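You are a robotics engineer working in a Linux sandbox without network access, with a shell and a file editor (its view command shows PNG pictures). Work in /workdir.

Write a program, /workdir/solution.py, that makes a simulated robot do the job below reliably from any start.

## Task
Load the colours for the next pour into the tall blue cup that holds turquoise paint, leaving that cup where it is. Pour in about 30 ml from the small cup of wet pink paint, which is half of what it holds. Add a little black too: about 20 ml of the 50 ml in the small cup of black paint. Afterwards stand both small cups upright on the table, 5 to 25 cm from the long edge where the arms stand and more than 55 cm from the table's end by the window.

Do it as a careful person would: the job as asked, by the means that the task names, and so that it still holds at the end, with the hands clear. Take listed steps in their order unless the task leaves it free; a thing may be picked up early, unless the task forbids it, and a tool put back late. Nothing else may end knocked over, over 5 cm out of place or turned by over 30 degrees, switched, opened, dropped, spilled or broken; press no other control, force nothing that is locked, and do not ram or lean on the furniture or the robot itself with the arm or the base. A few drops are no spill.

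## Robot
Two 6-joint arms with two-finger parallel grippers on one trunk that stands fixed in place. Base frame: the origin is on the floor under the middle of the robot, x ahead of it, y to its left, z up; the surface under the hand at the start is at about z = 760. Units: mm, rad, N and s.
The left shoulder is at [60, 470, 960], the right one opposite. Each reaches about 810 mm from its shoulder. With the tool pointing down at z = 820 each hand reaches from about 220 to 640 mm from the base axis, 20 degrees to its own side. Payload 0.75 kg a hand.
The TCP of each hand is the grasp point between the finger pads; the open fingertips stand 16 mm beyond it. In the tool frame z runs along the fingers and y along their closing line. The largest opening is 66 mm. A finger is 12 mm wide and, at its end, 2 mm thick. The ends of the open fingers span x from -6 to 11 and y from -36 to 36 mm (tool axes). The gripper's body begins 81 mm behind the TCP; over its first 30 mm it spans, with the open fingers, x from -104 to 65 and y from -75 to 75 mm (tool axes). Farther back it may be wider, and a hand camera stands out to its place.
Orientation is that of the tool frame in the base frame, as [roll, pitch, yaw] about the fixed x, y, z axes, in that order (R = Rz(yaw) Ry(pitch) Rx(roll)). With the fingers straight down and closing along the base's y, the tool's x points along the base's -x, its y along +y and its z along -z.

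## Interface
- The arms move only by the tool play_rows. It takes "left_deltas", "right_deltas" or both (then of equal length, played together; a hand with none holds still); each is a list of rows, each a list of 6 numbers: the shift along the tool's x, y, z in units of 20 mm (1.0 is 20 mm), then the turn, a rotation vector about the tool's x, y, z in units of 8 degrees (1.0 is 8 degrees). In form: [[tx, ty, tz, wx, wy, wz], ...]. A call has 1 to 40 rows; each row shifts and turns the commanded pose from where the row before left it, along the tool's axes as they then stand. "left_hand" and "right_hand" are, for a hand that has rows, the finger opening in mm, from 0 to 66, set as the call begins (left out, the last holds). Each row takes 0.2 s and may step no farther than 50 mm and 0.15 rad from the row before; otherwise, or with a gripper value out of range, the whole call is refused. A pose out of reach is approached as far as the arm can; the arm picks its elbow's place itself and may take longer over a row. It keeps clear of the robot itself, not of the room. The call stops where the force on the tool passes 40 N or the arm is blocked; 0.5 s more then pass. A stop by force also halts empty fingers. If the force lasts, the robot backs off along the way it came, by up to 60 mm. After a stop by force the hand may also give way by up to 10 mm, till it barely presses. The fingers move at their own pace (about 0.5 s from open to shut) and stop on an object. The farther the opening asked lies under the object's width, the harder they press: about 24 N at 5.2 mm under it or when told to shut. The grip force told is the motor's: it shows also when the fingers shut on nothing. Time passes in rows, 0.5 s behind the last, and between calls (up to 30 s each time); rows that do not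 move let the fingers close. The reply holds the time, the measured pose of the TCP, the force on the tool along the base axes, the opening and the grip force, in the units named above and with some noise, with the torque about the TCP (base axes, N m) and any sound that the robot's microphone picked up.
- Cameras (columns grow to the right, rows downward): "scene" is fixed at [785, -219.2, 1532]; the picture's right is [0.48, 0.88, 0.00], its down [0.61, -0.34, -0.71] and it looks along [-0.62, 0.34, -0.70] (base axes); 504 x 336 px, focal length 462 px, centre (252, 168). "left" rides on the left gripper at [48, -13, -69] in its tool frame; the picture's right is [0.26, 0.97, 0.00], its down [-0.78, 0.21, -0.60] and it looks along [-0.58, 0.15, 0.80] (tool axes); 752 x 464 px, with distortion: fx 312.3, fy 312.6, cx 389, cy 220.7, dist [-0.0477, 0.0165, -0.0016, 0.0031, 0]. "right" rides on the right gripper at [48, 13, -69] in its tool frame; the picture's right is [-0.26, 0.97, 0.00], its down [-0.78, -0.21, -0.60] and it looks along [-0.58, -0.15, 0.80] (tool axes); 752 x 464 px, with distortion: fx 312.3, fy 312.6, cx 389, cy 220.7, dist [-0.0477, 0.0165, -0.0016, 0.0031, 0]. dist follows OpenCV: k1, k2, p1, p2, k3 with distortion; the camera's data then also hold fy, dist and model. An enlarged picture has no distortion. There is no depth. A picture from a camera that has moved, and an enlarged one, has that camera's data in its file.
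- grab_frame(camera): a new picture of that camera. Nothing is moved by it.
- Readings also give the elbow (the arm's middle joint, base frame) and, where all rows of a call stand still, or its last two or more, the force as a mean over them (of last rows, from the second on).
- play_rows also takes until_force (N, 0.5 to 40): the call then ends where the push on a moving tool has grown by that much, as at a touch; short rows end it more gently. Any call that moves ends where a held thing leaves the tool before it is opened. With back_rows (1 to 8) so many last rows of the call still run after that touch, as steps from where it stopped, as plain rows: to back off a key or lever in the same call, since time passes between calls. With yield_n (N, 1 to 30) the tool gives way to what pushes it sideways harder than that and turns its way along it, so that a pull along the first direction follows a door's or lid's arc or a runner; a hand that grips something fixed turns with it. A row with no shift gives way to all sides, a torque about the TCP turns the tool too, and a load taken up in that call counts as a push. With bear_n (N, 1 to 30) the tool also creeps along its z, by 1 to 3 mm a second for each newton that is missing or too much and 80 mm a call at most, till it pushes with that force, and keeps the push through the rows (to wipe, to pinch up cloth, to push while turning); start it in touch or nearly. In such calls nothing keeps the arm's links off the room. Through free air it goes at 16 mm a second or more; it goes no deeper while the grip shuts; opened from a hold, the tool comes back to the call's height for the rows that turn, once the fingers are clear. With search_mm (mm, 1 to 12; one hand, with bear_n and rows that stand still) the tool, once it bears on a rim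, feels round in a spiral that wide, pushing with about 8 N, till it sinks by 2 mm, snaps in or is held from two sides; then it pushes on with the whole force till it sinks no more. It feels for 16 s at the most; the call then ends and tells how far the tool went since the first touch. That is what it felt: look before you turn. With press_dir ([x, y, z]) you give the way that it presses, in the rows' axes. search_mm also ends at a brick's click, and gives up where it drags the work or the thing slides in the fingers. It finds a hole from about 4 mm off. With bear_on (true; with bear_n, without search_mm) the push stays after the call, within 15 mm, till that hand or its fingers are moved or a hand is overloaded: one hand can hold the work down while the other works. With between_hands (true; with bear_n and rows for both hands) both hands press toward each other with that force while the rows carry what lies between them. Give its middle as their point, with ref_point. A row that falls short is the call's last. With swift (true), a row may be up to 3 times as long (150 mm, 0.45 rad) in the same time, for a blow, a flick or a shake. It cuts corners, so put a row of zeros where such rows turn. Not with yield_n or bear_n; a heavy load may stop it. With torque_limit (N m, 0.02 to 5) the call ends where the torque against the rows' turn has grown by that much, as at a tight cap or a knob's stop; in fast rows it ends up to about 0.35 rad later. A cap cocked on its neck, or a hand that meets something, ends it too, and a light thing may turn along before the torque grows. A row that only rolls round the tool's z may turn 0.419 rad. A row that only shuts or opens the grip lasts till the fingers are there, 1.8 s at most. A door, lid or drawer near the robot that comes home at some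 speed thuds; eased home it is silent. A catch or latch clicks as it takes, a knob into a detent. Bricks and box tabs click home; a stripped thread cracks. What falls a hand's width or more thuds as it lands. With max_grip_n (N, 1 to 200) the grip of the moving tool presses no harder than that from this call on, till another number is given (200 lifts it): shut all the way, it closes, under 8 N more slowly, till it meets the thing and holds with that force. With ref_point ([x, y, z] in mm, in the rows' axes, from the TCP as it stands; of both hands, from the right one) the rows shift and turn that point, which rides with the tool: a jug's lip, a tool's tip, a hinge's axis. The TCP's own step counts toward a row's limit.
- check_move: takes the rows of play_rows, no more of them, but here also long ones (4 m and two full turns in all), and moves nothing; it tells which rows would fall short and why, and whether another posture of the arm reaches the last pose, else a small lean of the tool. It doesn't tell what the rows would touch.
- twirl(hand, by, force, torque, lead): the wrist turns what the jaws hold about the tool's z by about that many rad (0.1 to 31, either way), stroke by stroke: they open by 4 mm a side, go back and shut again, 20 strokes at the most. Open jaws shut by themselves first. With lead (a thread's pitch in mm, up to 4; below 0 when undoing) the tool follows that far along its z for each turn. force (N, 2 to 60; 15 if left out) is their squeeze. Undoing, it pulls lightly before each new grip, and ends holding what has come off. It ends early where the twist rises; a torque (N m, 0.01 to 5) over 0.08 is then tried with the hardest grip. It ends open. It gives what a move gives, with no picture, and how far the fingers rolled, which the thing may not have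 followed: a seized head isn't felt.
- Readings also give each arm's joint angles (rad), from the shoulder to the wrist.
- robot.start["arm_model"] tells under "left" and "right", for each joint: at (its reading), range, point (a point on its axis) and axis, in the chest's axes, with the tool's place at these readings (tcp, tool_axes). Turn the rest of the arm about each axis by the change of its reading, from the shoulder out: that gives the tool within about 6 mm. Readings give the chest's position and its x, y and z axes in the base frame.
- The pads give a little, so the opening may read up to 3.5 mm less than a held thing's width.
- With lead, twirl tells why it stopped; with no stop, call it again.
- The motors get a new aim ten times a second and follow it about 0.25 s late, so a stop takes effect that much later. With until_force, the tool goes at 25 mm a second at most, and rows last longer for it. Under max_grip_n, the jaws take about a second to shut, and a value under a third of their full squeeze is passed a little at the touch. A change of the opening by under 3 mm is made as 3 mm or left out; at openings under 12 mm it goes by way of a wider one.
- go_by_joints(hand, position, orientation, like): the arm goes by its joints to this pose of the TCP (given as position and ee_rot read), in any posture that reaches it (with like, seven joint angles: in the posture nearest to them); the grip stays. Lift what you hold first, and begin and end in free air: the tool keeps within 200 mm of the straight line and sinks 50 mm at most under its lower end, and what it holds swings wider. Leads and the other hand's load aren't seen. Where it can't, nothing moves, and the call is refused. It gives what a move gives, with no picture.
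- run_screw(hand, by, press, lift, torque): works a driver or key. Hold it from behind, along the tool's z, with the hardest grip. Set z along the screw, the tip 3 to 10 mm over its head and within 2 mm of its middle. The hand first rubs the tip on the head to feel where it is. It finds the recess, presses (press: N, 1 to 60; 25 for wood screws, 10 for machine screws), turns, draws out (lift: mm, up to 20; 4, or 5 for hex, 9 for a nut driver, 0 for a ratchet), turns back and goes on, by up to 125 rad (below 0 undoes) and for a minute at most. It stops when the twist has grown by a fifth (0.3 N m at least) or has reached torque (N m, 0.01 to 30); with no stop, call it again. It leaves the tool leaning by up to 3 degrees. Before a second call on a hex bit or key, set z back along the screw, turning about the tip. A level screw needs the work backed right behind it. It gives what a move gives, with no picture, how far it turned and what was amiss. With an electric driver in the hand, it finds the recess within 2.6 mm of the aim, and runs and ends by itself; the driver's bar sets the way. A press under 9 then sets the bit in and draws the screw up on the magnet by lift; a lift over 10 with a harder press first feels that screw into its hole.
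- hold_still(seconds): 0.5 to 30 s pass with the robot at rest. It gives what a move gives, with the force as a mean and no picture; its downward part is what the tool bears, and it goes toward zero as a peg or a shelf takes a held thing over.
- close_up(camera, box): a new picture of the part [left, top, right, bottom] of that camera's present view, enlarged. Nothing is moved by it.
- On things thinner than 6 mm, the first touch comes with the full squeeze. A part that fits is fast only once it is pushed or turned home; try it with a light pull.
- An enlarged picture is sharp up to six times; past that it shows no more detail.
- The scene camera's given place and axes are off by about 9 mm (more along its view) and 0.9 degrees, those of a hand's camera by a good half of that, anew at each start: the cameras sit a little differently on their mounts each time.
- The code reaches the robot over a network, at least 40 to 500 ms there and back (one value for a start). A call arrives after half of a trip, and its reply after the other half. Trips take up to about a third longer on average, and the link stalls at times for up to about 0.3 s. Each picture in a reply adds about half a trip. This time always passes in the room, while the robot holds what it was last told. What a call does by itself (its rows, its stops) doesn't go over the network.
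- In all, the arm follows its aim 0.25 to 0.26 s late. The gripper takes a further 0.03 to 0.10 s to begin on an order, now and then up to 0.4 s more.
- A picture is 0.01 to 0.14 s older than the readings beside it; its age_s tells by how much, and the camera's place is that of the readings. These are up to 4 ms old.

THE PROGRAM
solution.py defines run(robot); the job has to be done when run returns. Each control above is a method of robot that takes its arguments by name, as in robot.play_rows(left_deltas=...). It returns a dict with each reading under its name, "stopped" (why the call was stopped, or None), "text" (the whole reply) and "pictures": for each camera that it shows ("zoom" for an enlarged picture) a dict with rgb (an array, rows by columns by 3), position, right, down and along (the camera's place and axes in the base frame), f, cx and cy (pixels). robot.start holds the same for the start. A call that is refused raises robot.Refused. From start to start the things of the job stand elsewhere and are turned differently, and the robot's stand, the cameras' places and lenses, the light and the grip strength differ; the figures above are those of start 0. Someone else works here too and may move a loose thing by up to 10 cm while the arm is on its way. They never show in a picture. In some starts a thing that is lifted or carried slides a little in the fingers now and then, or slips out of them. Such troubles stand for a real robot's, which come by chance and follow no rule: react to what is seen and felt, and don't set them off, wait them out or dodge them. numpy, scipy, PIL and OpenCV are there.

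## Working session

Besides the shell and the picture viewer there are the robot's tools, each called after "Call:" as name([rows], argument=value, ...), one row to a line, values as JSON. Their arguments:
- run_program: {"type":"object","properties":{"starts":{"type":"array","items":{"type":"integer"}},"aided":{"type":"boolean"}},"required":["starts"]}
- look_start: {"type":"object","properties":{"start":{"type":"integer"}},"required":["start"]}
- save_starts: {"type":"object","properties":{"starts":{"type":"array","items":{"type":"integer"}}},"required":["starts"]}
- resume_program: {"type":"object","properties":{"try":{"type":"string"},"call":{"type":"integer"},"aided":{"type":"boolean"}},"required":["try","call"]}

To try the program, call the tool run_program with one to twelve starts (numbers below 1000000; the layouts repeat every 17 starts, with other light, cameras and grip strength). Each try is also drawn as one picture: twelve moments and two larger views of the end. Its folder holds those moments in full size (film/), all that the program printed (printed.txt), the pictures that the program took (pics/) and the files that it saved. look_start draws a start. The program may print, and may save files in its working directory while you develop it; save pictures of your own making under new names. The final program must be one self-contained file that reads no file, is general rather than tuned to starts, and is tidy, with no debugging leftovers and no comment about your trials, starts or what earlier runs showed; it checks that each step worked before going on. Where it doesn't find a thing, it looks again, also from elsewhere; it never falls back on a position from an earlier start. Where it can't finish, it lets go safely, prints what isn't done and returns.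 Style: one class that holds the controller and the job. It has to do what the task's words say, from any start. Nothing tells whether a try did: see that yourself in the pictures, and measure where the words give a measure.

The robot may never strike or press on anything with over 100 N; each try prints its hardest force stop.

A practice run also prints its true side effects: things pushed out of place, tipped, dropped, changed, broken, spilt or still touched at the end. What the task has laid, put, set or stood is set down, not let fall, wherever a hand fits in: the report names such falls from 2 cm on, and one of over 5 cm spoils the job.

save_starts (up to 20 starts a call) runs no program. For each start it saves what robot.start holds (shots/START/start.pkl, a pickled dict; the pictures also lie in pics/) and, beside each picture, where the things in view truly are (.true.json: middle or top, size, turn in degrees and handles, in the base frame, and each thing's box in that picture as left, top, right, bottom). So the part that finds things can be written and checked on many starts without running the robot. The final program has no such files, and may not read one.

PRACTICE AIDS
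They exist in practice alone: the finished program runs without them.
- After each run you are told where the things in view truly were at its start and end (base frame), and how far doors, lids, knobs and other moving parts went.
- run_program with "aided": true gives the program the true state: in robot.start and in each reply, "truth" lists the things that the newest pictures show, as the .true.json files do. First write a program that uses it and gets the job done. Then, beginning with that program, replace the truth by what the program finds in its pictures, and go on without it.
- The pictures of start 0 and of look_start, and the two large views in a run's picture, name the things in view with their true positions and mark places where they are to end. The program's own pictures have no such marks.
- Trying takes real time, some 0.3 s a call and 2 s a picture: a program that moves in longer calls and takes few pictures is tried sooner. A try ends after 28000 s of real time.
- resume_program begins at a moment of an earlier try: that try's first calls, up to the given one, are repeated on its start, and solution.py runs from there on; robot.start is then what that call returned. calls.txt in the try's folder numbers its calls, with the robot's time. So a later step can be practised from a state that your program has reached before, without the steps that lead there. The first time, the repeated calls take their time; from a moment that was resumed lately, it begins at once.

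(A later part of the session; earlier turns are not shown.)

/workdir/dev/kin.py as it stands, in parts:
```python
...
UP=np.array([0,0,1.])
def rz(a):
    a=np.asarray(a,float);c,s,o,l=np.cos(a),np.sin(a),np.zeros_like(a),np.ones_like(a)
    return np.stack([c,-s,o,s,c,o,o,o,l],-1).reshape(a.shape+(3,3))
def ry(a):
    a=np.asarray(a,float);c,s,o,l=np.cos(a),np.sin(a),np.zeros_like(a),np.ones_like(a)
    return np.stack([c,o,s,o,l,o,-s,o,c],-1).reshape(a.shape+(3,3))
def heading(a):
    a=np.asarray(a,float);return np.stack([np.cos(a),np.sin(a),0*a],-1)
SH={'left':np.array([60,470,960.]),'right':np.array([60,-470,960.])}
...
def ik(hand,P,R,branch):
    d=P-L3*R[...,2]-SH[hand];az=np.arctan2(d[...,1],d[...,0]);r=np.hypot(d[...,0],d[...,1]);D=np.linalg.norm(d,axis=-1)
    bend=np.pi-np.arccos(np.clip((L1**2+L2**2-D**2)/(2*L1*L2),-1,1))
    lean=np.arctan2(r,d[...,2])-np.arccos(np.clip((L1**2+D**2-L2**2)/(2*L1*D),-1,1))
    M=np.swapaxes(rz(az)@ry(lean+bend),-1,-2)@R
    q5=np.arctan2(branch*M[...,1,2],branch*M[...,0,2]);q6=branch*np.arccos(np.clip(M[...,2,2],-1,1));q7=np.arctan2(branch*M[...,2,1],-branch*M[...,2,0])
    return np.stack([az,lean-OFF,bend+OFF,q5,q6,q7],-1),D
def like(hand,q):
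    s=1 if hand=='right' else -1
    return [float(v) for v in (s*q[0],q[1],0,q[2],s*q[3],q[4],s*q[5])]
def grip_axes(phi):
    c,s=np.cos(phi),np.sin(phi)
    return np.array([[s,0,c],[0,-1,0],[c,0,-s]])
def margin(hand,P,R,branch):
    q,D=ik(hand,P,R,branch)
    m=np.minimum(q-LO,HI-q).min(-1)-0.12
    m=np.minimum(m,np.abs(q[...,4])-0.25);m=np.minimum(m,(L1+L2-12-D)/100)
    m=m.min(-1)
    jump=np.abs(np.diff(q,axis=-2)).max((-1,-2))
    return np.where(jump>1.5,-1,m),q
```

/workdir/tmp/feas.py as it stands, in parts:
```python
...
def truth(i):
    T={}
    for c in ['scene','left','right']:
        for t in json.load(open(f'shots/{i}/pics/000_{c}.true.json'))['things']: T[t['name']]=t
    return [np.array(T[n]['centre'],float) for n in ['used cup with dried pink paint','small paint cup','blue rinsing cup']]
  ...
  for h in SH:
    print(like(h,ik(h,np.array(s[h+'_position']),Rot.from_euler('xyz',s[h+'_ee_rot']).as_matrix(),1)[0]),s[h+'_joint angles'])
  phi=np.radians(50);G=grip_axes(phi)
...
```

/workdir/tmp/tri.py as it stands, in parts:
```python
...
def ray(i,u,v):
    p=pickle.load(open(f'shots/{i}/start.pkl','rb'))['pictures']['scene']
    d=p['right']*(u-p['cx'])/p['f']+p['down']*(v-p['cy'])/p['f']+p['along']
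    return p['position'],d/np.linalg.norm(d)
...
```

```bash
cd /workdir; cat > dev/exp.py <<'E'
import pickle,numpy as np
from kin import *
np.set_printoptions(precision=1,suppress=True,linewidth=200)
class Log:
    def __init__(s,robot):
        s.r=robot;s.start=robot.start;s.Refused=robot.Refused;s.n=0;s.f=open('log.pkl','wb');s.put('start',{},robot.start)
    def put(s,name,kw,r):
        d={k:v for k,v in r.items() if k!='pictures'};d['pictures']={c:{k:v for k,v in p.items() if k!='rgb'} for c,p in r.get('pictures',{}).items()}
        pickle.dump((s.n,name,kw,d),s.f);s.f.flush()
    def __getattr__(s,name):
        def call(**kw):
            s.n+=1;r=getattr(s.r,name)(**kw);s.put(name,kw,r);return r
        return call
def load(path):
    f=open(path+'/log.pkl','rb');o=[]
    while True:
        try:o.append(pickle.load(f))
        except EOFError:return o
class Exp:
    def __init__(s,robot):
        s.robot=Log(robot);s.st=dict(robot.start);s.cmd={h:s.pose(h) for h in SH};s.T={}
        s.note(robot.start)
    def note(s,r):
        s.st.update(r)
        for t in r.get('truth',[]): s.T[t['name']]=t
        if r.get('stopped'): print('STOP',r['stopped'])
        return r
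    def pose(s,h): return np.array(s.st[h+'_position']),Rot.from_euler('xyz',s.st[h+'_ee_rot']).as_matrix()
    def joints(s,h,P,R,br):
        q,_=ik(h,P,R,br)
        s.note(s.robot.go_by_joints(hand=h,position=list(map(float,P)),orientation=list(map(float,Rot.from_matrix(R).as_euler('xyz'))),like=like(h,q)))
        s.cmd[h]=(P,R);s.rep(h,P,R)
    def rep(s,h,P,R):
        p,r=s.pose(h);print(s.robot.n,s.st['clock'],'err',p-P,np.degrees(Rot.from_matrix(r@R.T).as_rotvec()),'q',s.st[h+'_joint angles'],'F',s.st[h+'_ft_force'],s.st[h+'_width'],s.st[h+'_gripper_force'])
    def go(s,h,poses,mm=20,deg=5,still=0,**kw):
        rows=[];p,r=s.cmd[h]
        for P,R in poses:
            w=Rot.from_matrix(r.T@R).as_rotvec();n=max(1,int(np.ceil(max(np.linalg.norm(P-p)/mm,np.degrees(np.linalg.norm(w))/deg))))
            d=(P-p)/n
            for k in range(n):
                rows.append([float(v) for v in (*(r.T@d/20),*(np.degrees(w/n)/8))]);r=r@Rot.from_rotvec(w/n).as_matrix()
            p,r=P,R
        rows+=[[0.]*6]*still
        for k in range(0,len(rows),40): s.note(s.robot.play_rows(**{h+'_deltas':rows[k:k+40]},**kw))
        s.cmd[h]=(p,r);s.rep(h,p,r)
    def shot(s,c): return s.note(s.robot.grab_frame(camera=c))['pictures'][c]
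    def zoom(s,c,box): return s.note(s.robot.close_up(camera=c,box=[int(v) for v in box]))['pictures']['zoom']
    def scene_zoom(s,P,mm):
        c=s.robot.start['pictures']['scene'];d=P-c['position'];z=d@c['along'];u=c['cx']+c['f']*d@c['right']/z;v=c['cy']+c['f']*d@c['down']/z;k=mm*c['f']/z
        return s.zoom('scene',[max(0,u-1.5*k),max(0,v-k),min(504,u+1.5*k),min(336,v+k)])
E
cat > tmp/best.py <<'E'
import sys;sys.path.insert(0,'dev');sys.path.insert(0,'tmp')
from feas import *
np.set_printoptions(precision=2,suppress=True,linewidth=200)
pk,bk,bl=truth(0);G=grip_axes(np.radians(50));h='left'
al=np.radians(np.arange(-180,180,10.))
for br in (1,-1):
  for nm,c in (('pink',pk),('black',bk)):
    R=(rz(al)@G)[:,None].repeat(3,1)
    P=np.array([c[0],c[1],790])+np.stack([-50*heading(al)+UP*60,0*heading(al),UP*150+0*heading(al)],1)
    mg,qg=margin(h,P,R,br)
    print(br,nm,[(round(np.degrees(a)),round(float(m),2),round(float(q[1,3]),1)) for a,m,q in zip(al,mg,qg) if m>0])
  for psi in np.radians([-90,-30,0,30,90]):
    th=np.radians([0,15,30,45,55,65,75]);be=al+psi
    C=rz(be)[:,None]@ry(th)[None]@rz(-psi)
    lip=np.array([bl[0],bl[1],870])-20*heading(be)[:,None]+UP*np.array([85,70,55,42,40,40,40])[:,None]
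    mp,qp=margin(h,lip-C@(30*heading(psi)+UP*28),C@G,br)
    print(br,'pour',round(np.degrees(psi)),[(round(np.degrees(a)),round(float(m),2),round(float(q[0,3]),1)) for a,m,q in zip(al,mp,qp) if m>0.1])
E
python3 tmp/best.py
```

```text
1 pink [(-180, 0.29, -0.2), (-170, 0.32, -0.3), (-160, 0.37, -0.3), (-150, 0.43, -0.4), (-140, 0.49, -0.5), (-130, 0.57, -0.6), (-120, 0.64, -0.7), (-110, 0.67, -0.8), (-100, 0.64, -0.9), (-90, 0.56, -1.1), (-80, 0.48, -1.3), (-70, 0.41, -1.5), (-60, 0.31, -1.8), (-50, 0.22, -2.1), (10, 0.25, 2.0), (20, 0.35, 1.7), (30, 0.44, 1.4), (40, 0.51, 1.2), (50, 0.59, 1.0), (60, 0.67, 0.9), (70, 0.66, 0.8), (80, 0.61, 0.7), (90, 0.54, 0.6), (100, 0.47, 0.5), (110, 0.4, 0.4), (120, 0.35, 0.3), (130, 0.31, 0.2), (140, 0.28, 0.1), (150, 0.26, 0.1), (160, 0.26, -0.0), (170, 0.27, -0.1)]
1 black [(-120, 0.06, -0.8), (-110, 0.14, -0.8), (-100, 0.2, -0.8), (-90, 0.25, -0.8), (-80, 0.1, -0.7), (-50, 0.07, 0.6), (-40, 0.21, 0.8), (-30, 0.22, 0.8), (-20, 0.16, 0.8), (-10, 0.09, 0.8)]
1 pour -90 [(-120, 0.16, -0.7), (-110, 0.31, -0.7), (-100, 0.15, -0.7), (-30, 0.11, 0.3), (-20, 0.2, 0.6), (-10, 0.34, 0.8), (0, 0.27, 0.8), (10, 0.15, 0.8)]
1 pour -30 [(-120, 0.35, -0.7), (-110, 0.47, -0.7), (-100, 0.5, -0.8), (-90, 0.39, -0.8), (-80, 0.29, -0.8), (-70, 0.17, -0.8)]
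1 pour 0 [(-130, 0.31, -0.7), (-120, 0.31, -0.7), (-110, 0.22, -0.7), (-100, 0.14, -0.8), (10, 0.11, 0.8), (20, 0.19, 0.8), (30, 0.28, 0.7), (40, 0.37, 0.7), (50, 0.14, 0.7)]
1 pour 30 [(-20, 0.11, 0.8), (-10, 0.25, 0.8), (0, 0.35, 0.8), (10, 0.46, 0.8), (20, 0.51, 0.7), (30, 0.4, 0.7), (40, 0.2, 0.7)]
1 pour 90 [(-90, 0.24, -0.8), (-80, 0.33, -0.8), (-70, 0.25, -0.7), (-60, 0.14, -0.5), (20, 0.25, 0.7), (30, 0.24, 0.7)]
-1 pink [(-160, 0.0, 2.8), (-150, 0.06, 2.7), (-140, 0.13, 2.6), (-130, 0.2, 2.5), (-120, 0.28, 2.4), (-110, 0.35, 2.3), (-100, 0.36, 2.2), (-90, 0.36, 2.0), (-80, 0.33, 1.9), (-70, 0.27, 1.6), (-60, 0.19, 1.4), (-50, 0.08, 1.0), (10, 0.13, -1.2), (20, 0.22, -1.5), (30, 0.3, -1.7), (40, 0.34, -1.9), (50, 0.36, -2.1), (60, 0.36, -2.3), (70, 0.33, -2.4), (80, 0.25, -2.5), (90, 0.17, -2.6), (100, 0.1, -2.7), (110, 0.04, -2.8)]
-1 black [(-120, 0.06, 2.4), (-110, 0.14, 2.3), (-100, 0.2, 2.3), (-90, 0.25, 2.3), (-80, 0.1, 2.4), (-50, 0.07, -2.5), (-40, 0.21, -2.3), (-30, 0.22, -2.3), (-20, 0.16, -2.3), (-10, 0.09, -2.4)]
-1 pour -90 [(-30, 0.11, -2.8), (-20, 0.2, -2.5), (-10, 0.12, -2.4)]
-1 pour -30 []
-1 pour 0 []
-1 pour 30 []
-1 pour 90 [(-70, 0.22, 2.4), (-60, 0.14, 2.7)]
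```

```bash
cd /workdir; cat > solution.py <<'E'
import sys;sys.path.insert(0,'/workdir/dev')
from exp import *
def run(robot):
    e=Exp(robot);h='left';c=np.array(e.T['used cup with dried pink paint']['centre']);c[2]=792
    al=np.radians(20);R=rz(al)@grip_axes(np.radians(50));f=heading(al)
    e.joints('right',np.array([280,-470,1100.]),ry(np.pi),1)
    e.joints(h,c+UP*260,R,1);e.shot(h);e.shot('scene');e.scene_zoom(e.pose(h)[0]+UP*60-f*50,150)
    e.go(h,[(c-f*20+UP*160,R)],still=2);e.shot(h)
    e.go(h,[(c-f*45+UP*70,R)],still=2);e.shot(h);e.zoom(h,[200,0,580,240]);e.scene_zoom(e.pose(h)[0]+UP*40-f*50,150)
    for d in (2,2,2,2,-2,-2,-2,-2,-2,-2):
        p,r=e.cmd[h];e.go(h,[(p+d*R[:,1],r)],still=1)
    e.shot(h)
E
```

```text
(no output)
```

Call:
run_program(starts=[0], aided=true)

```text
start 0: the program ran to its end; ended at 20 s after 22 calls; force stops 0; side effects: none; picture: runs/004_start0/film.png
truly, at the start (base frame, mm): used cup with dried pink paint middle [337.0, 358.0, 790.0], turned -115.0 degrees; blue rinsing cup middle [447.0, 109.0, 815.0], turned 21.0 degrees; table front edge top [405.0, 500.0, 760.0], turned -90.0 degrees; small paint cup middle [337.0, -91.0, 788.0], turned -13.0 degrees; black paint bottle nozzle cap middle [627.0, 200.0, 978.0], turned -105.0 degrees; black paint bottle middle [627.0, 200.0, 864.0], turned -105.0 degrees
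truly, at the end (base frame, mm): used cup with dried pink paint middle [337.0, 358.0, 790.0], turned -115.0 degrees; blue rinsing cup middle [447.0, 109.0, 815.0], turned 21.0 degrees; table front edge top [405.0, 500.0, 760.0], turned -90.0 degrees; small paint cup middle [337.0, -91.0, 788.0], turned -13.0 degrees; microfibre cloth middle [401.0, -431.0, 762.0], its own corners [[245.0, -262.0, 740.0], [246.0, -585.0, 737.0], [556.0, -593.0, 763.0], [558.0, -270.0, 765.0]], 100% lying open; black paint bottle middle [627.0, 200.0, 864.0], turned -105.0 degrees; black paint bottle nozzle cap middle [627.0, 200.0, 978.0], turned -105.0 degrees
1 2.0 err [ 3.2  1.1 -4.7] [0.2 1.2 0.1] q [0.002, -0.428, 0.0, 1.873, 0.003, 1.717, -0.002] F [10.9, 1.0, 7.6] 65.9 0.1
2 4.5 err [ 0.4 -0.4 -6. ] [0.4 1.3 0.8] q [0.78, -0.422, 0.0, 2.183, -0.679, 1.166, -1.798] F [6.4, -7.6, 4.5] 65.9 0.0
6 7.1 err [-1.2  0.4  0. ] [-0.2  0.4  0.5] q [0.869, -0.335, 0.0, 2.457, -0.836, 0.942, -1.429] F [0.4, -0.3, 6.8] 65.9 0.0
8 9.2 err [-0.4  1.9 -1.3] [-0.1  0.2  0.5] q [0.979, -0.072, 0.0, 2.623, -1.121, 0.764, -0.895] F [2.4, -1.1, 6.4] 65.9 0.1
12 10.6 err [-1.7  3.7 -2.5] [0.1 0.3 0.3] q [0.981, -0.066, 0.0, 2.623, -1.121, 0.764, -0.895] F [-2.5, 5.4, 3.2] 65.9 0.0
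13 11.6 err [-1.9  4.4 -2.9] [0.2 0.5 0.3] q [0.981, -0.061, 0.0, 2.618, -1.115, 0.764, -0.899] F [-5.5, 9.4, 2.0] 65.9 0.1
14 12.6 err [-2.   4.5 -2.4] [0.1 0.6 0.2] q [0.981, -0.059, 0.0, 2.613, -1.11, 0.764, -0.906] F [-2.7, 9.3, 1.8] 65.9 0.0
15 13.6 err [-2.5  4.1 -2.8] [0.2 0.6 0.1] q [0.986, -0.052, 0.0, 2.606, -1.107, 0.768, -0.908] F [-3.5, 8.7, 1.5] 65.9 0.1
16 14.6 err [-1.9  2.1 -2.7] [0.2 0.6 0.2] q [0.986, -0.052, 0.0, 2.604, -1.107, 0.768, -0.908] F [-1.3, 2.3, 0.0] 65.9 0.0
17 15.6 err [-1.   0.4 -2.7] [0.2 0.6 0.1] q [0.986, -0.052, 0.0, 2.604, -1.107, 0.768, -0.908] F [2.4, -7.6, -0.6] 65.9 0.1
18 16.6 err [-1.5  0.6 -3.8] [0.6 0.7 0.1] q [0.986, -0.052, 0.0, 2.611, -1.107, 0.768, -0.908] F [4.4, -9.5, -6.3] 65.9 0.1
19 17.6 err [-1.5  1.5 -4.7] [0.9 0.8 0.1] q [0.983, -0.054, 0.0, 2.618, -1.112, 0.768, -0.908] F [5.0, -10.5, -5.1] 65.9 0.0
20 18.6 err [-0.9  0.8 -4.4] [0.8 0.9 0.2] q [0.981, -0.058, 0.0, 2.621, -1.114, 0.766, -0.908] F [3.8, -9.9, -5.1] 65.9 0.1
21 19.6 err [-1.5  0.9 -5.1] [ 0.9  0.8 -0. ] q [0.981, -0.061, 0.0, 2.63, -1.119, 0.764, -0.904] F [4.4, -11.4, -6.3] 65.9 0.1
```

```bash
cd /workdir; ls runs/004_start0/pics | grep png; cat > dev/m.py <<'E'
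import sys,cv2,numpy as np,glob
# usage: m.py run cols width n1 n2 ...
run=glob.glob(f'runs/{sys.argv[1]}*')[0];cols=int(sys.argv[2]);w=int(sys.argv[3]);ims=[]
fs=sorted(glob.glob(run+'/pics/*.png'))
for n in sys.argv[4:]:
    f=[x for x in fs if x.split('/')[-1].startswith(n.zfill(3))][0]
    im=cv2.imread(f);im=cv2.resize(im,(w,int(w*im.shape[0]/im.shape[1])),interpolation=cv2.INTER_AREA)
    o=np.zeros((int(w*.667)+1,w,3),np.uint8);o[:im.shape[0]]=im[:o.shape[0]];cv2.putText(o,n,(4,18),0,.6,(0,255,255),2);ims.append(o)
while len(ims)%cols: ims.append(ims[0]*0)
cv2.imwrite('tmp/a.png',np.vstack([np.hstack(ims[i:i+cols]) for i in range(0,len(ims),cols)]))
E
python3 dev/m.py 004 3 560 1 3 4 5 6 7
```

```text
000_left.png
000_right.png
000_scene.png
003_left.png
004_scene.png
005_zoom.png
007_left.png
009_left.png
010_zoom.png
011_zoom.png
024_left.pngTraceback (most recent call last):
  File "/workdir/dev/m.py", line 6, in <module>
    f=[x for x in fs if x.split('/')[-1].startswith(n.zfill(3))][0]
      ~~~~~~~~~~~~~~~~~~~~~~~~~~~~~~~~~~~~~~~~~~~~~~~~~~~~~~~~~~^^^
IndexError: list index out of range
```

View /workdir/tmp/a.png

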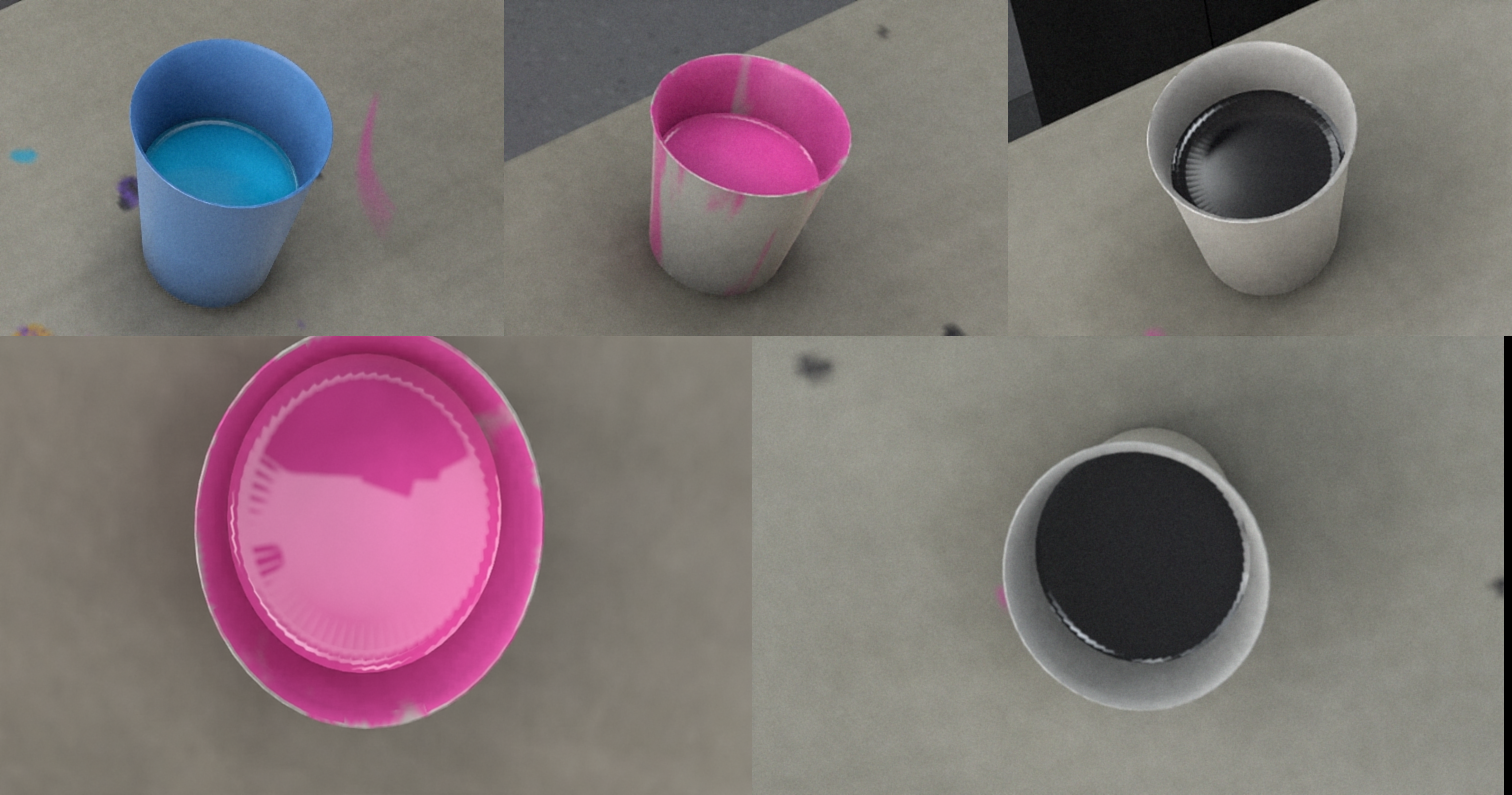

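```bash
cd /workdir; python3 dev/m.py 004 3 560 3 5 7 9 10 11
```

```text
(no output)
```

View /workdir/tmp/a.png

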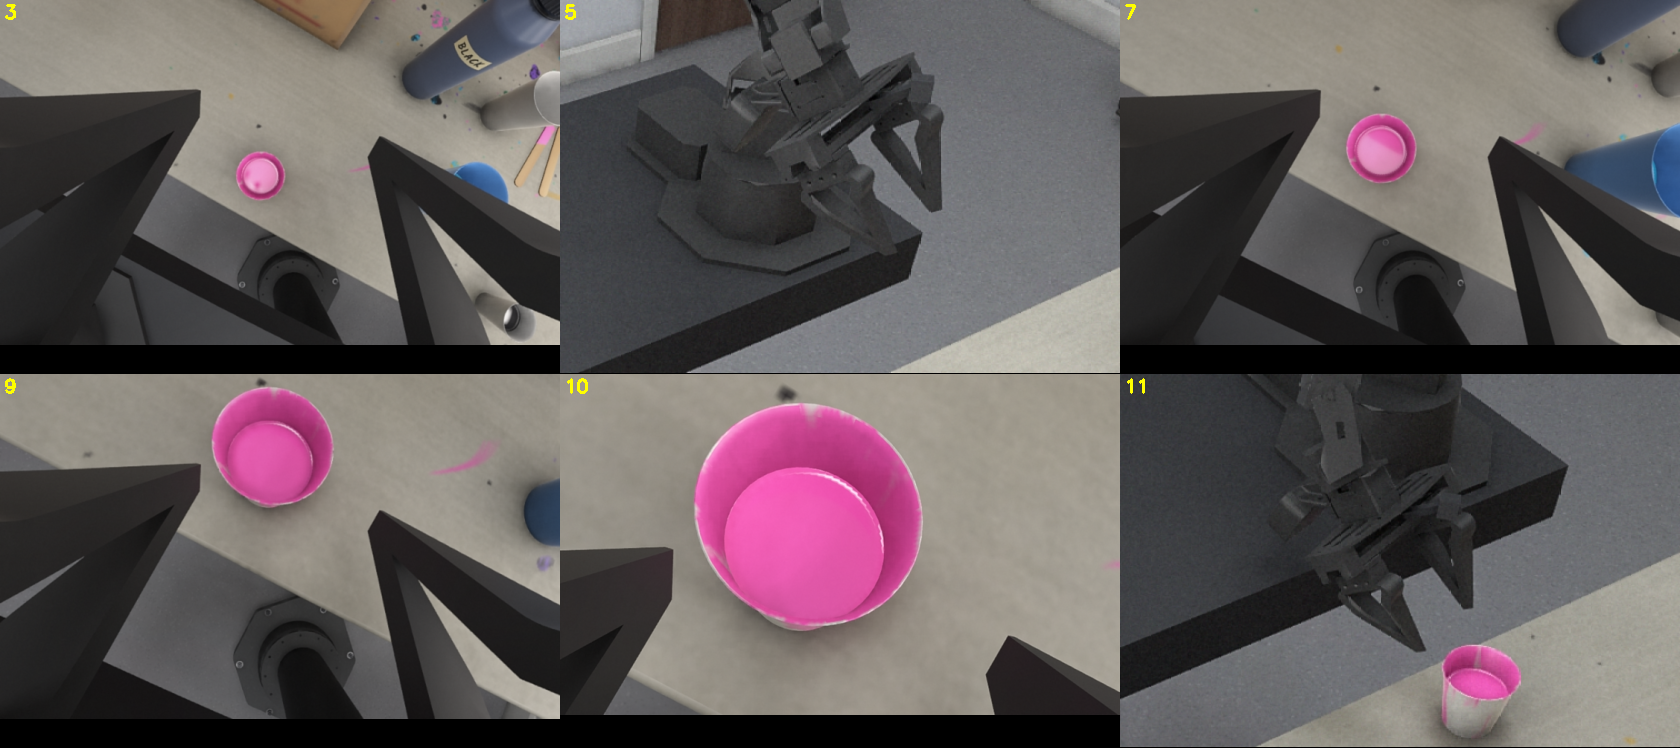

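```bash
cd /workdir; cat > tmp/tips.py <<'E'
import pickle,cv2,numpy as np
rows=[]
for cam,ids,box in (('left',[0,6,9],(190,600)),('right',[3,5,7],(200,610))):
    ims=[]
    for i in ids:
        s=pickle.load(open(f'shots/{i}/start.pkl','rb'))
        im=np.array(s['pictures'][cam]['rgb'])[100:270,box[0]:box[1],::-1]
        im=(255*(im/255.)**0.55).astype(np.uint8)
        ims.append(cv2.resize(im,None,fx=2,fy=2,interpolation=cv2.INTER_CUBIC))
    rows.append(np.vstack(ims))
cv2.imwrite('tmp/a.png',np.hstack(rows))
E
python3 tmp/tips.py
```

```text
(no output)
```

View /workdir/tmp/a.png

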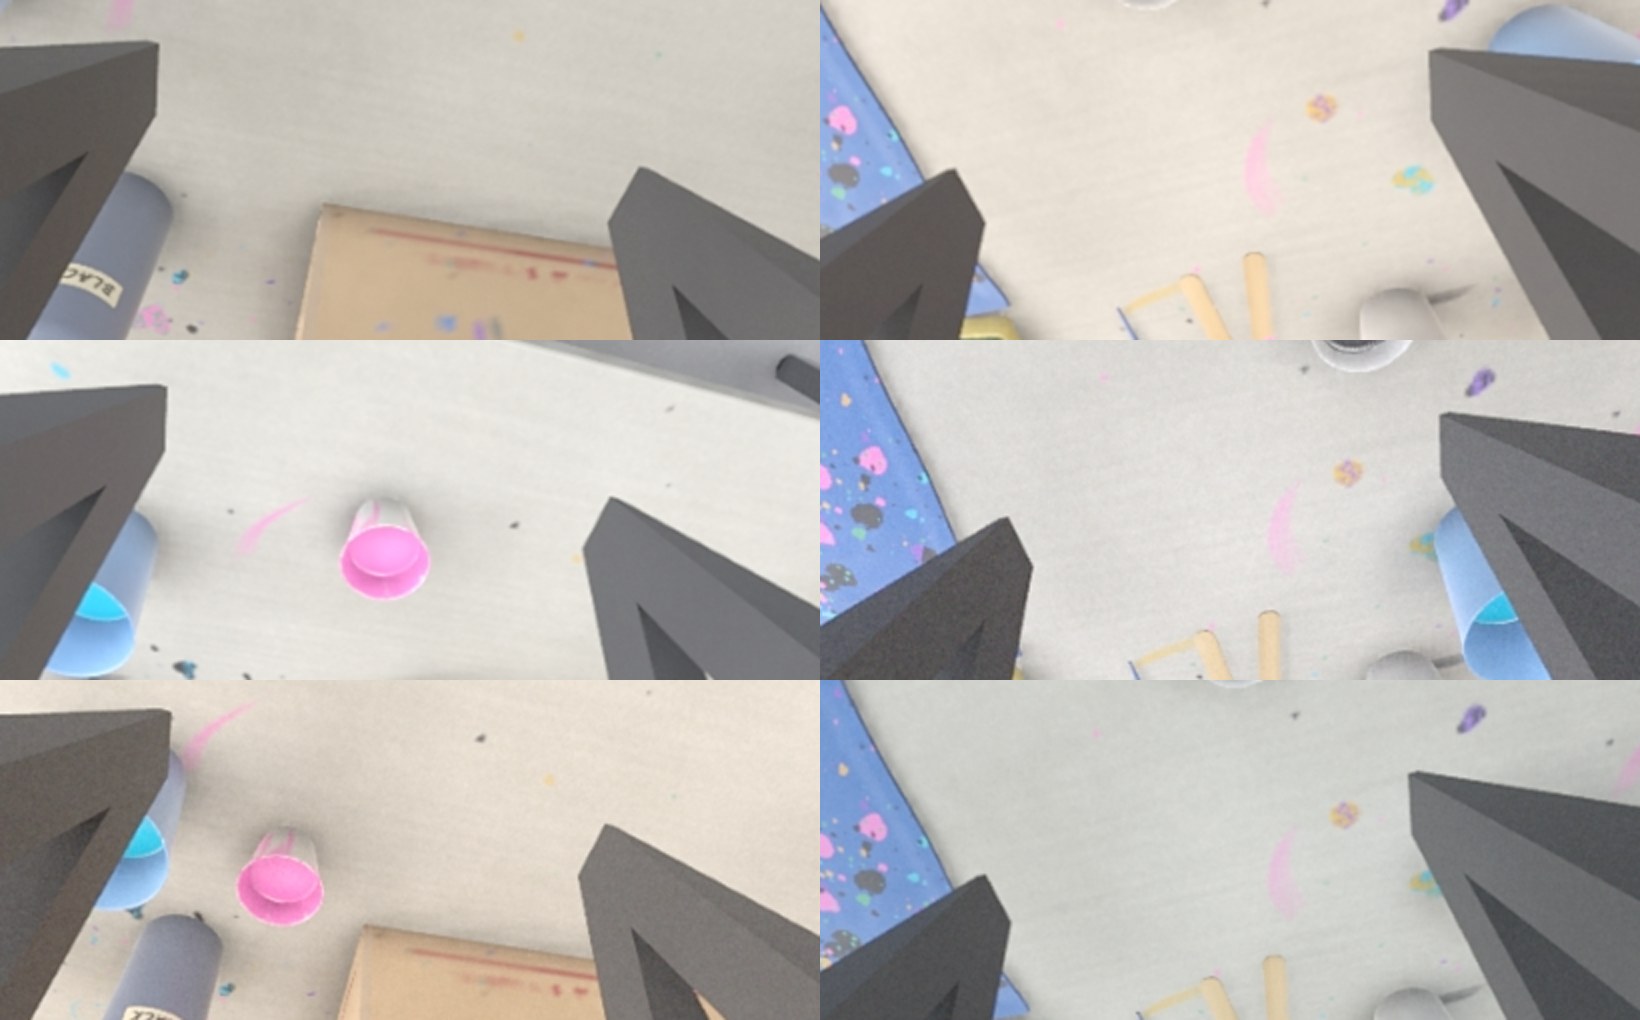

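```bash
cd /workdir; cat > dev/vis.py <<'E'
import numpy as np,cv2,json,glob
from scipy.optimize import least_squares
from kin import *
def cam_of(p):
    c=dict(p);c['o']=np.array(p['position'],float);A=np.array([p['right'],p['down'],p['along']],float);u,_,v=np.linalg.svd(A);c['A']=u@v
    c['img']=np.asarray(p['rgb'],np.float32);return c
def load_pic(path):
    p=json.load(open(path[:-4]+'.json'));p['rgb']=cv2.imread(path)[...,::-1].copy();return cam_of(p)
def project(c,X):
    d=(X-c['o'])@c['A'].T;z=np.maximum(d[...,2],1e-3);x,y=d[...,0]/z,d[...,1]/z
    if c.get('dist') is not None:
        k1,k2,p1,p2,k3=c['dist'];r=np.minimum(x*x+y*y,4);k=1+r*(k1+r*(k2+r*k3))
        x,y=x*k+2*p1*x*y+p2*(r+2*x*x),y*k+p1*(r+2*y*y)+2*p2*x*y
    return np.stack([c['cx']-.5+c['f']*x,c['cy']-.5+c.get('fy',c['f'])*y],-1)
def sample(img,uv):
    uv=np.clip(uv,-1e4,1e4).astype(np.float32);return cv2.remap(img,uv[...,0],uv[...,1],cv2.INTER_LINEAR,borderMode=cv2.BORDER_REPLICATE)
def inside(c,uv,m=2):
    h,w=c['img'].shape[:2];return (uv[...,0]>m)&(uv[...,0]<w-1-m)&(uv[...,1]>m)&(uv[...,1]<h-1-m)
def draw(c,curves,path=None,k=1):
    im=cv2.resize(np.ascontiguousarray(c['rgb'][...,::-1]),None,fx=k,fy=k,interpolation=cv2.INTER_CUBIC)
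    for X,col in curves:
        for u in project(c,X).reshape(-1,2):
            if np.abs(u).max()<5000: cv2.circle(im,tuple(int(v) for v in (u+.5)*k),1,col,-1)
    if path: cv2.imwrite(path,im)
    return im
E
cat > tmp/fing.py <<'E'
import sys;sys.path.insert(0,'dev')
from vis import *
import pickle
np.set_printoptions(precision=2,suppress=True,linewidth=200)
def outline(m,w=66):
    t=np.linspace(.08,1,12)[:,None];o=[]
    for s in (-1,1):
        a=np.array([-6,s*w/2,16.]);b=np.array([m[0],s*w/2,16.]);c=np.array([m[0],s*(w/2+m[1]),16.])
        o+=[a+t*np.array([m[2],0,-25]),a+(.1+.8*t)*(b-a),c+t*np.array([m[3],s*m[4],-25])]
    return np.array(o)
def edges(c,X,reach):
    uv=project(c,X);tn=np.gradient(uv,axis=1);tn/=np.linalg.norm(tn,axis=-1,keepdims=True);n=(tn[...,::-1]*[1,-1]).reshape(-1,2);uv=uv.reshape(-1,2)
    of=np.arange(-reach,reach+.1,.25);pr=sample(c['g'],uv[:,None]+n[:,None]*of[:,None])
    g=np.gradient(pr,axis=1)*np.repeat(c['sg'],12)[:,None];k=g.argmax(1)
    return uv+n*of[k][:,None],n,g.max(1)*4
m=np.array([6,2,-5,5,10.]);cams=[]
for i in range(17):
    s=pickle.load(open(f'shots/{i}/start.pkl','rb'))
    for h in SH:
        if (i,h) in ((2,'left'),): continue
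        c=cam_of(s['pictures'][h]);R=Rot.from_euler('xyz',s[h+'_ee_rot']).as_matrix()
        c['A']=c['A']@R;c['o']=np.array([47.8,-12.7 if h=='left' else 12.7,-69.3]);c['g']=cv2.GaussianBlur(c['img'].max(-1),(0,0),1);c['id']=(i,h);c['sg']=np.array([-1,1,1,1,-1,-1])
        G=np.stack([cv2.Sobel(c['g'],-1,1,0),cv2.Sobel(c['g'],-1,0,1)],-1)
        cams.append(c)
D=np.zeros((len(cams),3))
for j,c in enumerate(cams):
    X=outline(m)[:,:6];g=np.mgrid[-12:13:1.,-12:13:1.,-12:13:2.].reshape(3,-1).T
    uv=project(c,X);tn=np.gradient(uv,axis=1);tn/=np.linalg.norm(tn,axis=-1,keepdims=True);n=((tn[...,::-1]*[1,-1])*c['sg'][:,None,None]).reshape(-1,2)
    uv=project(c,X.reshape(-1,3)[None]-g[:,None]);sc=np.minimum(sample(c['g'],uv+3*n)-sample(c['g'],uv-3*n),60).mean(1)
    D[j]=g[sc.argmax()]
for reach in (8,6,4,3,3):
    E=[edges(c,outline(m)-D[j],reach) for j,c in enumerate(cams)]
    def res(x):
        r=[(((project(c,(outline(x[:5])-x[5+3*j:8+3*j]).reshape(-1,3))-E[j][0])*E[j][1]).sum(1)*(E[j][2]>5)) for j,c in enumerate(cams)]
        return np.concatenate(r+[x[5:]/20,(x[:5]-[6,2,-5,5,10])/[1,1,9,9,9]])
    o=least_squares(res,np.r_[m,D.ravel()],loss='soft_l1',f_scale=.7,max_nfev=15);m=o.x[:5];D=o.x[5:].reshape(-1,3)
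    print(m,np.median(np.abs(o.fun)))
print(D.T);print(D[[c['id'][1]=='left' for c in cams]].mean(0),D[[c['id'][1]=='right' for c in cams]].mean(0),D.std(0))
cv2.imwrite('tmp/a.png',np.hstack([draw(cams[j],[(outline(m)-D[j],(0,255,0))],k=2)[160:640,300:1300] for j in (0,8)]))
E
python3 tmp/fing.py
```

```text
[ 6.09  4.68 -1.24  5.72  6.61] 0.0
[6.53 7.31 2.47 5.2  6.15] 0.0
[7.96 6.87 4.17 3.73 6.86] 0.0
[8.62 7.26 5.03 3.02 6.74] 0.0
[9.01 7.53 5.88 3.04 5.81] 0.0
[[ 17.82  16.76  19.33   5.77 -15.32  -7.82  12.88  18.08  12.6   -6.15  -8.99  21.13  -8.54  12.98  -9.15  19.68  20.46  10.15  -3.65  -0.04  16.11  11.57  17.75  17.05   9.02  17.32  -9.56   7.18
   13.2    4.84  18.81   9.12  -5.52]
 [  3.02  12.88  -0.97   7.21  -1.5  -14.78   5.02  -1.04  -2.35   4.24   9.86   2.65  12.18 -10.7   10.13  -2.3   11.63   0.23  25.85  -8.47   3.84 -12.58   7.    -2.76  -1.58  -0.02  10.52   0.91
    4.38  13.77  -1.3   22.45 -13.39]
 [ -1.9   -5.94   1.45  18.77   8.4   -0.54   6.32  -3.41  10.   -22.25  -6.34   5.63   5.05  22.    -3.97   3.29 -10.69   8.11  -8.74  -2.55   9.61   0.91 -11.64 -12.7  -11.43   9.19  -4.14  19.6
    3.29   6.79  14.35 -23.19  -8.46]]
[10.76 -0.4   0.65] [4.86 5.9  0.26] [10.99  9.24 10.81]
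```

View /workdir/tmp/a.png

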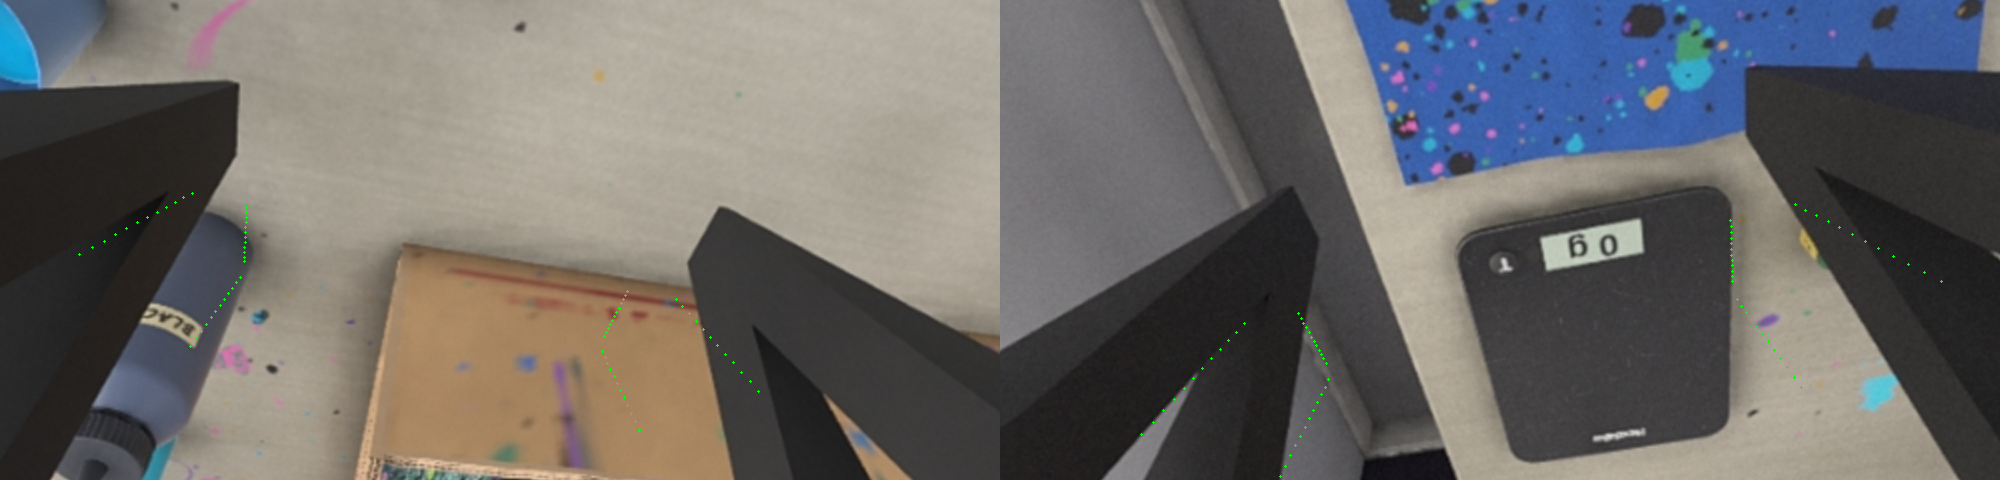

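```bash
cd /workdir; sed -i "s/c\['sg'\]=np.array(\[-1,1,1,1,-1,-1\])/uv=project(c,outline(m));tn=uv[:,-1]-uv[:,0];ctr=np.repeat(uv.reshape(2,-1,2).mean(1),3,0);c['sg']=np.sign(((tn[:,::-1]*[1,-1])*(uv.mean(1)-ctr)).sum(1))/" tmp/fing.py; sed -i 's/(0,255,0))\],k=2)\[160:640,300:1300\]/(0,255,0))],k=2)[160:640,300:1300:]/' tmp/fing.py; python3 tmp/fing.py; python3 -c "
import cv2;im=cv2.imread('tmp/a.png');cv2.imwrite('tmp/a.png',cv2.resize(im,None,fx=.7,fy=.7,interpolation=cv2.INTER_AREA))"
```

```text
[ 4.05  1.35 -4.82  5.08 10.71] 0.5395117810502795
[ 3.99  1.68 -4.76  5.15 10.51] 0.5134875828269602
[ 3.99  1.66 -4.79  5.1  10.67] 0.5194595823149538
[ 4.02  1.61 -4.76  5.06 10.74] 0.5081233406723068
[ 4.01  1.62 -4.79  5.04 10.79] 0.512552716059365
[[-10.51  -6.24 -11.66  -3.03   0.26  -1.01  -9.62  -3.53  -4.16   1.01  -3.11  -7.42   0.94  -4.99  -1.28  -8.28 -11.76  -8.38  -3.82  -5.72  -8.15 -12.43  -8.97  -5.16  -4.7   -7.11  -0.1   -8.68
   -9.51  -3.91  -6.59   3.34   0.79]
 [  2.2    4.42   1.67  -6.61   4.05  -2.19  -0.82  -1.23 -11.    -0.01  -3.97   2.97   3.22  -3.56   0.37  -1.4    3.73   3.39  -2.6    1.47  -2.63   0.45   4.66  -5.36  -2.01   0.13   0.99   2.68
   -3.16  -3.89   0.55   4.86   5.04]
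 [  8.98  -3.73   3.25  -0.36  -4.1   -8.39   8.07   2.03  -9.91  -5.11   1.03   1.65   3.91   2.7    1.52   3.6    0.06  -1.11   1.25  -0.83  -1.83  -0.46  -3.47  -0.81   0.7    2.01  -6.11   2.76
    3.44   1.83   0.23  -0.26  -7.11]]
[-5.9   0.14  0.74] [-4.65 -0.34 -0.96] [4.12 3.66 4.13]
```

View /workdir/tmp/a.png

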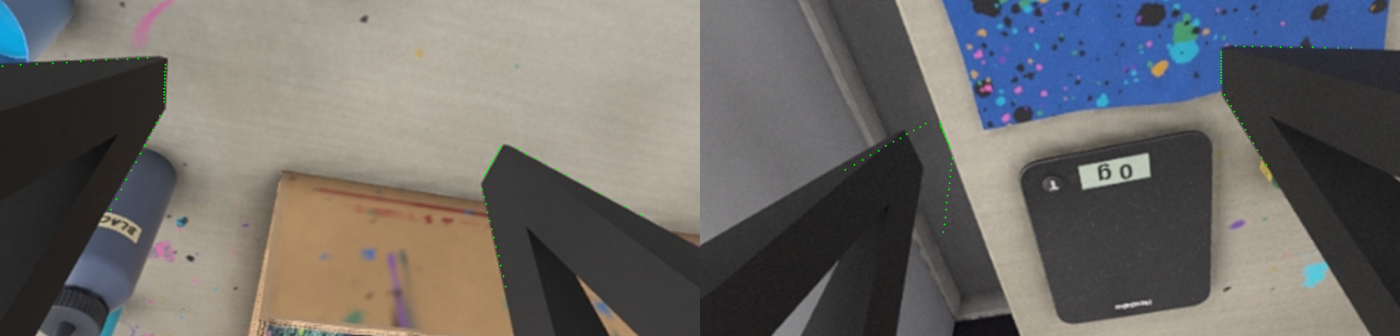

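```bash
cd /workdir; cat >> dev/vis.py <<'E'
def lookup(img,uv):
    h,w=img.shape[:2];i=np.rint(uv).astype(int);return img[np.clip(i[...,1],0,h-1),np.clip(i[...,0],0,w-1)]
def ring(centre,radius,axis=UP,n=48):
    a=np.cross(axis,[.1,.9,.2]);a/=np.linalg.norm(a);t=np.arange(n)*2*np.pi/n
    return np.asarray(centre)[...,None,:]+radius*(np.cos(t)[:,None]*a+np.sin(t)[:,None]*np.cross(axis,a))
def normals(uv):
    t=np.roll(uv,-1,-2)-np.roll(uv,1,-2);return t[...,::-1]*[1,-1]/(np.linalg.norm(t,axis=-1,keepdims=True)+1e-9)
def edge_field(c,sigma,floor=2.):
    g=cv2.GaussianBlur(c['img'],(0,0),max(.6,sigma/2));gx,gy=cv2.Sobel(g,-1,1,0)/8,cv2.Sobel(g,-1,0,1)/8
    J=cv2.GaussianBlur(np.stack([(gx*gx-gy*gy).mean(-1),(2*gx*gy).mean(-1),(gx*gx+gy*gy).mean(-1)],-1),(0,0),sigma)
    return J[...,:2]/(J[...,2:]+floor**2)
def curve_score(c,F,X):
    uv=project(c,X);n=normals(uv);f=lookup(F,uv)
    return (f[...,0]*(n[...,0]**2-n[...,1]**2)+f[...,1]*2*n[...,0]*n[...,1])*inside(c,uv)
def edge_points(c,X,reach,sigma):
    uv=project(c,X);n=normals(uv);of=np.linspace(-reach,reach,41);t=n[:,::-1]*[1,-1]
    g=cv2.GaussianBlur(c['img'],(0,0),sigma);at=uv[:,None]+n[:,None]*of[:,None]
    d=sum(sample(g,at+n[:,None]*.5+t[:,None]*k)-sample(g,at-n[:,None]*.5+t[:,None]*k) for k in (-2,0,2))/3
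    e=np.sqrt((d*d).mean(-1));k=(e*np.exp(-.5*(of/reach)**2)).argmax(1)
    return at[np.arange(len(k)),k],n,e[np.arange(len(k)),k]*inside(c,uv,reach)*(k>0)*(k<40)
def fit_curve(c,curve,x0,slack,reaches=(5,3,2),sigma=.8,use=None):
    x=np.array(x0,float)
    for reach in reaches:
        X=curve(x);p,n,e=edge_points(c,X,reach,sigma);w=np.clip(e/3-.3,0,1)
        if use is not None: w=w*use(x,X)
        res=lambda y:np.r_[((project(c,curve(y))-p)*n).sum(1)*w,(y-x0)/slack]
        x=least_squares(res,x,loss='cauchy',f_scale=.8,x_scale=slack,max_nfev=20).x
    r=np.abs(((project(c,curve(x))-p)*n).sum(1))
    return x,float(np.mean((r<1.2)&(w>.3)))
def find_rim(c,guess,radius,span=40,depth=15):
    dist=(guess-c['o'])@c['A'][2];px=c['f']/dist;step=max(radius/16,1/px)
    g=np.arange(-span,span+.1,step);C=guess+np.stack(np.meshgrid(g,g,np.linspace(-depth,depth,5)),-1).reshape(-1,3)
    s=curve_score(c,edge_field(c,max(1,.5*step*px)),ring(C,radius,n=32)).mean(-1);best=C[s.argmax()]
    x,q=fit_curve(c,lambda x:ring(x,radius,n=96),best,np.array([5,5,10.]),reaches=(max(3,1.5*step*px),max(2.5,.7*step*px),2))
    return x,q,s.max()
E
cat > tmp/t1.py <<'E'
import sys;sys.path.insert(0,'dev')
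from vis import *
from exp import load
np.set_printoptions(precision=1,suppress=True,linewidth=200)
ims=[]
for n in ['000_left','003_left','007_left','009_left','010_zoom','024_left','011_zoom']:
    c=load_pic(f'runs/004_start0/pics/{n}.png');x,q,s=find_rim(c,np.array([337,358,820.]),30.3)
    print(n,x-[337,358,820],round(q,2),round(s,2),c['o'])
for n,g,r in (('002',[447,109,870],43.3),('003',[337,358,820],30.3),('004',[337,-91,815],27.8)):
    c=load_pic(f'runs/003_start0/pics/{n}_zoom.png');x,q,s=find_rim(c,np.array(g,float),r)
    print(n,x-g,round(q,2),round(s,2))
E
python3 tmp/t1.py
```

```text
000_left [-10.6  -8.1 -15.5] 0.82 0.91 [ 291.3  330.9 1190.4]
003_left [-11.   -0.4   9.8] 1.0 0.94 [ 327.6  366.  1129.7]
007_left [-8.5  6.9 10.2] 0.99 0.93 [ 305.3  361.  1035.6]
009_left [-4.9 13.5 10.9] 0.99 0.88 [282.8 354.  944.4]
010_zoom [-4.9 13.1 11.6] 0.98 0.81 [282.8 354.  944.4]
024_left [-4.6 13.3 10.9] 0.98 0.87 [281.4 355.  940.8]
011_zoom [-3.7 -5.6 19.1] 1.0 0.89 [ 785.  -219.2 1532. ]
002 [-5.   2.7 11. ] 1.0 0.89
003 [  1.  -11.6  25.8] 0.99 0.87
004 [-5.6  8.   4.7] 0.88 0.9
```

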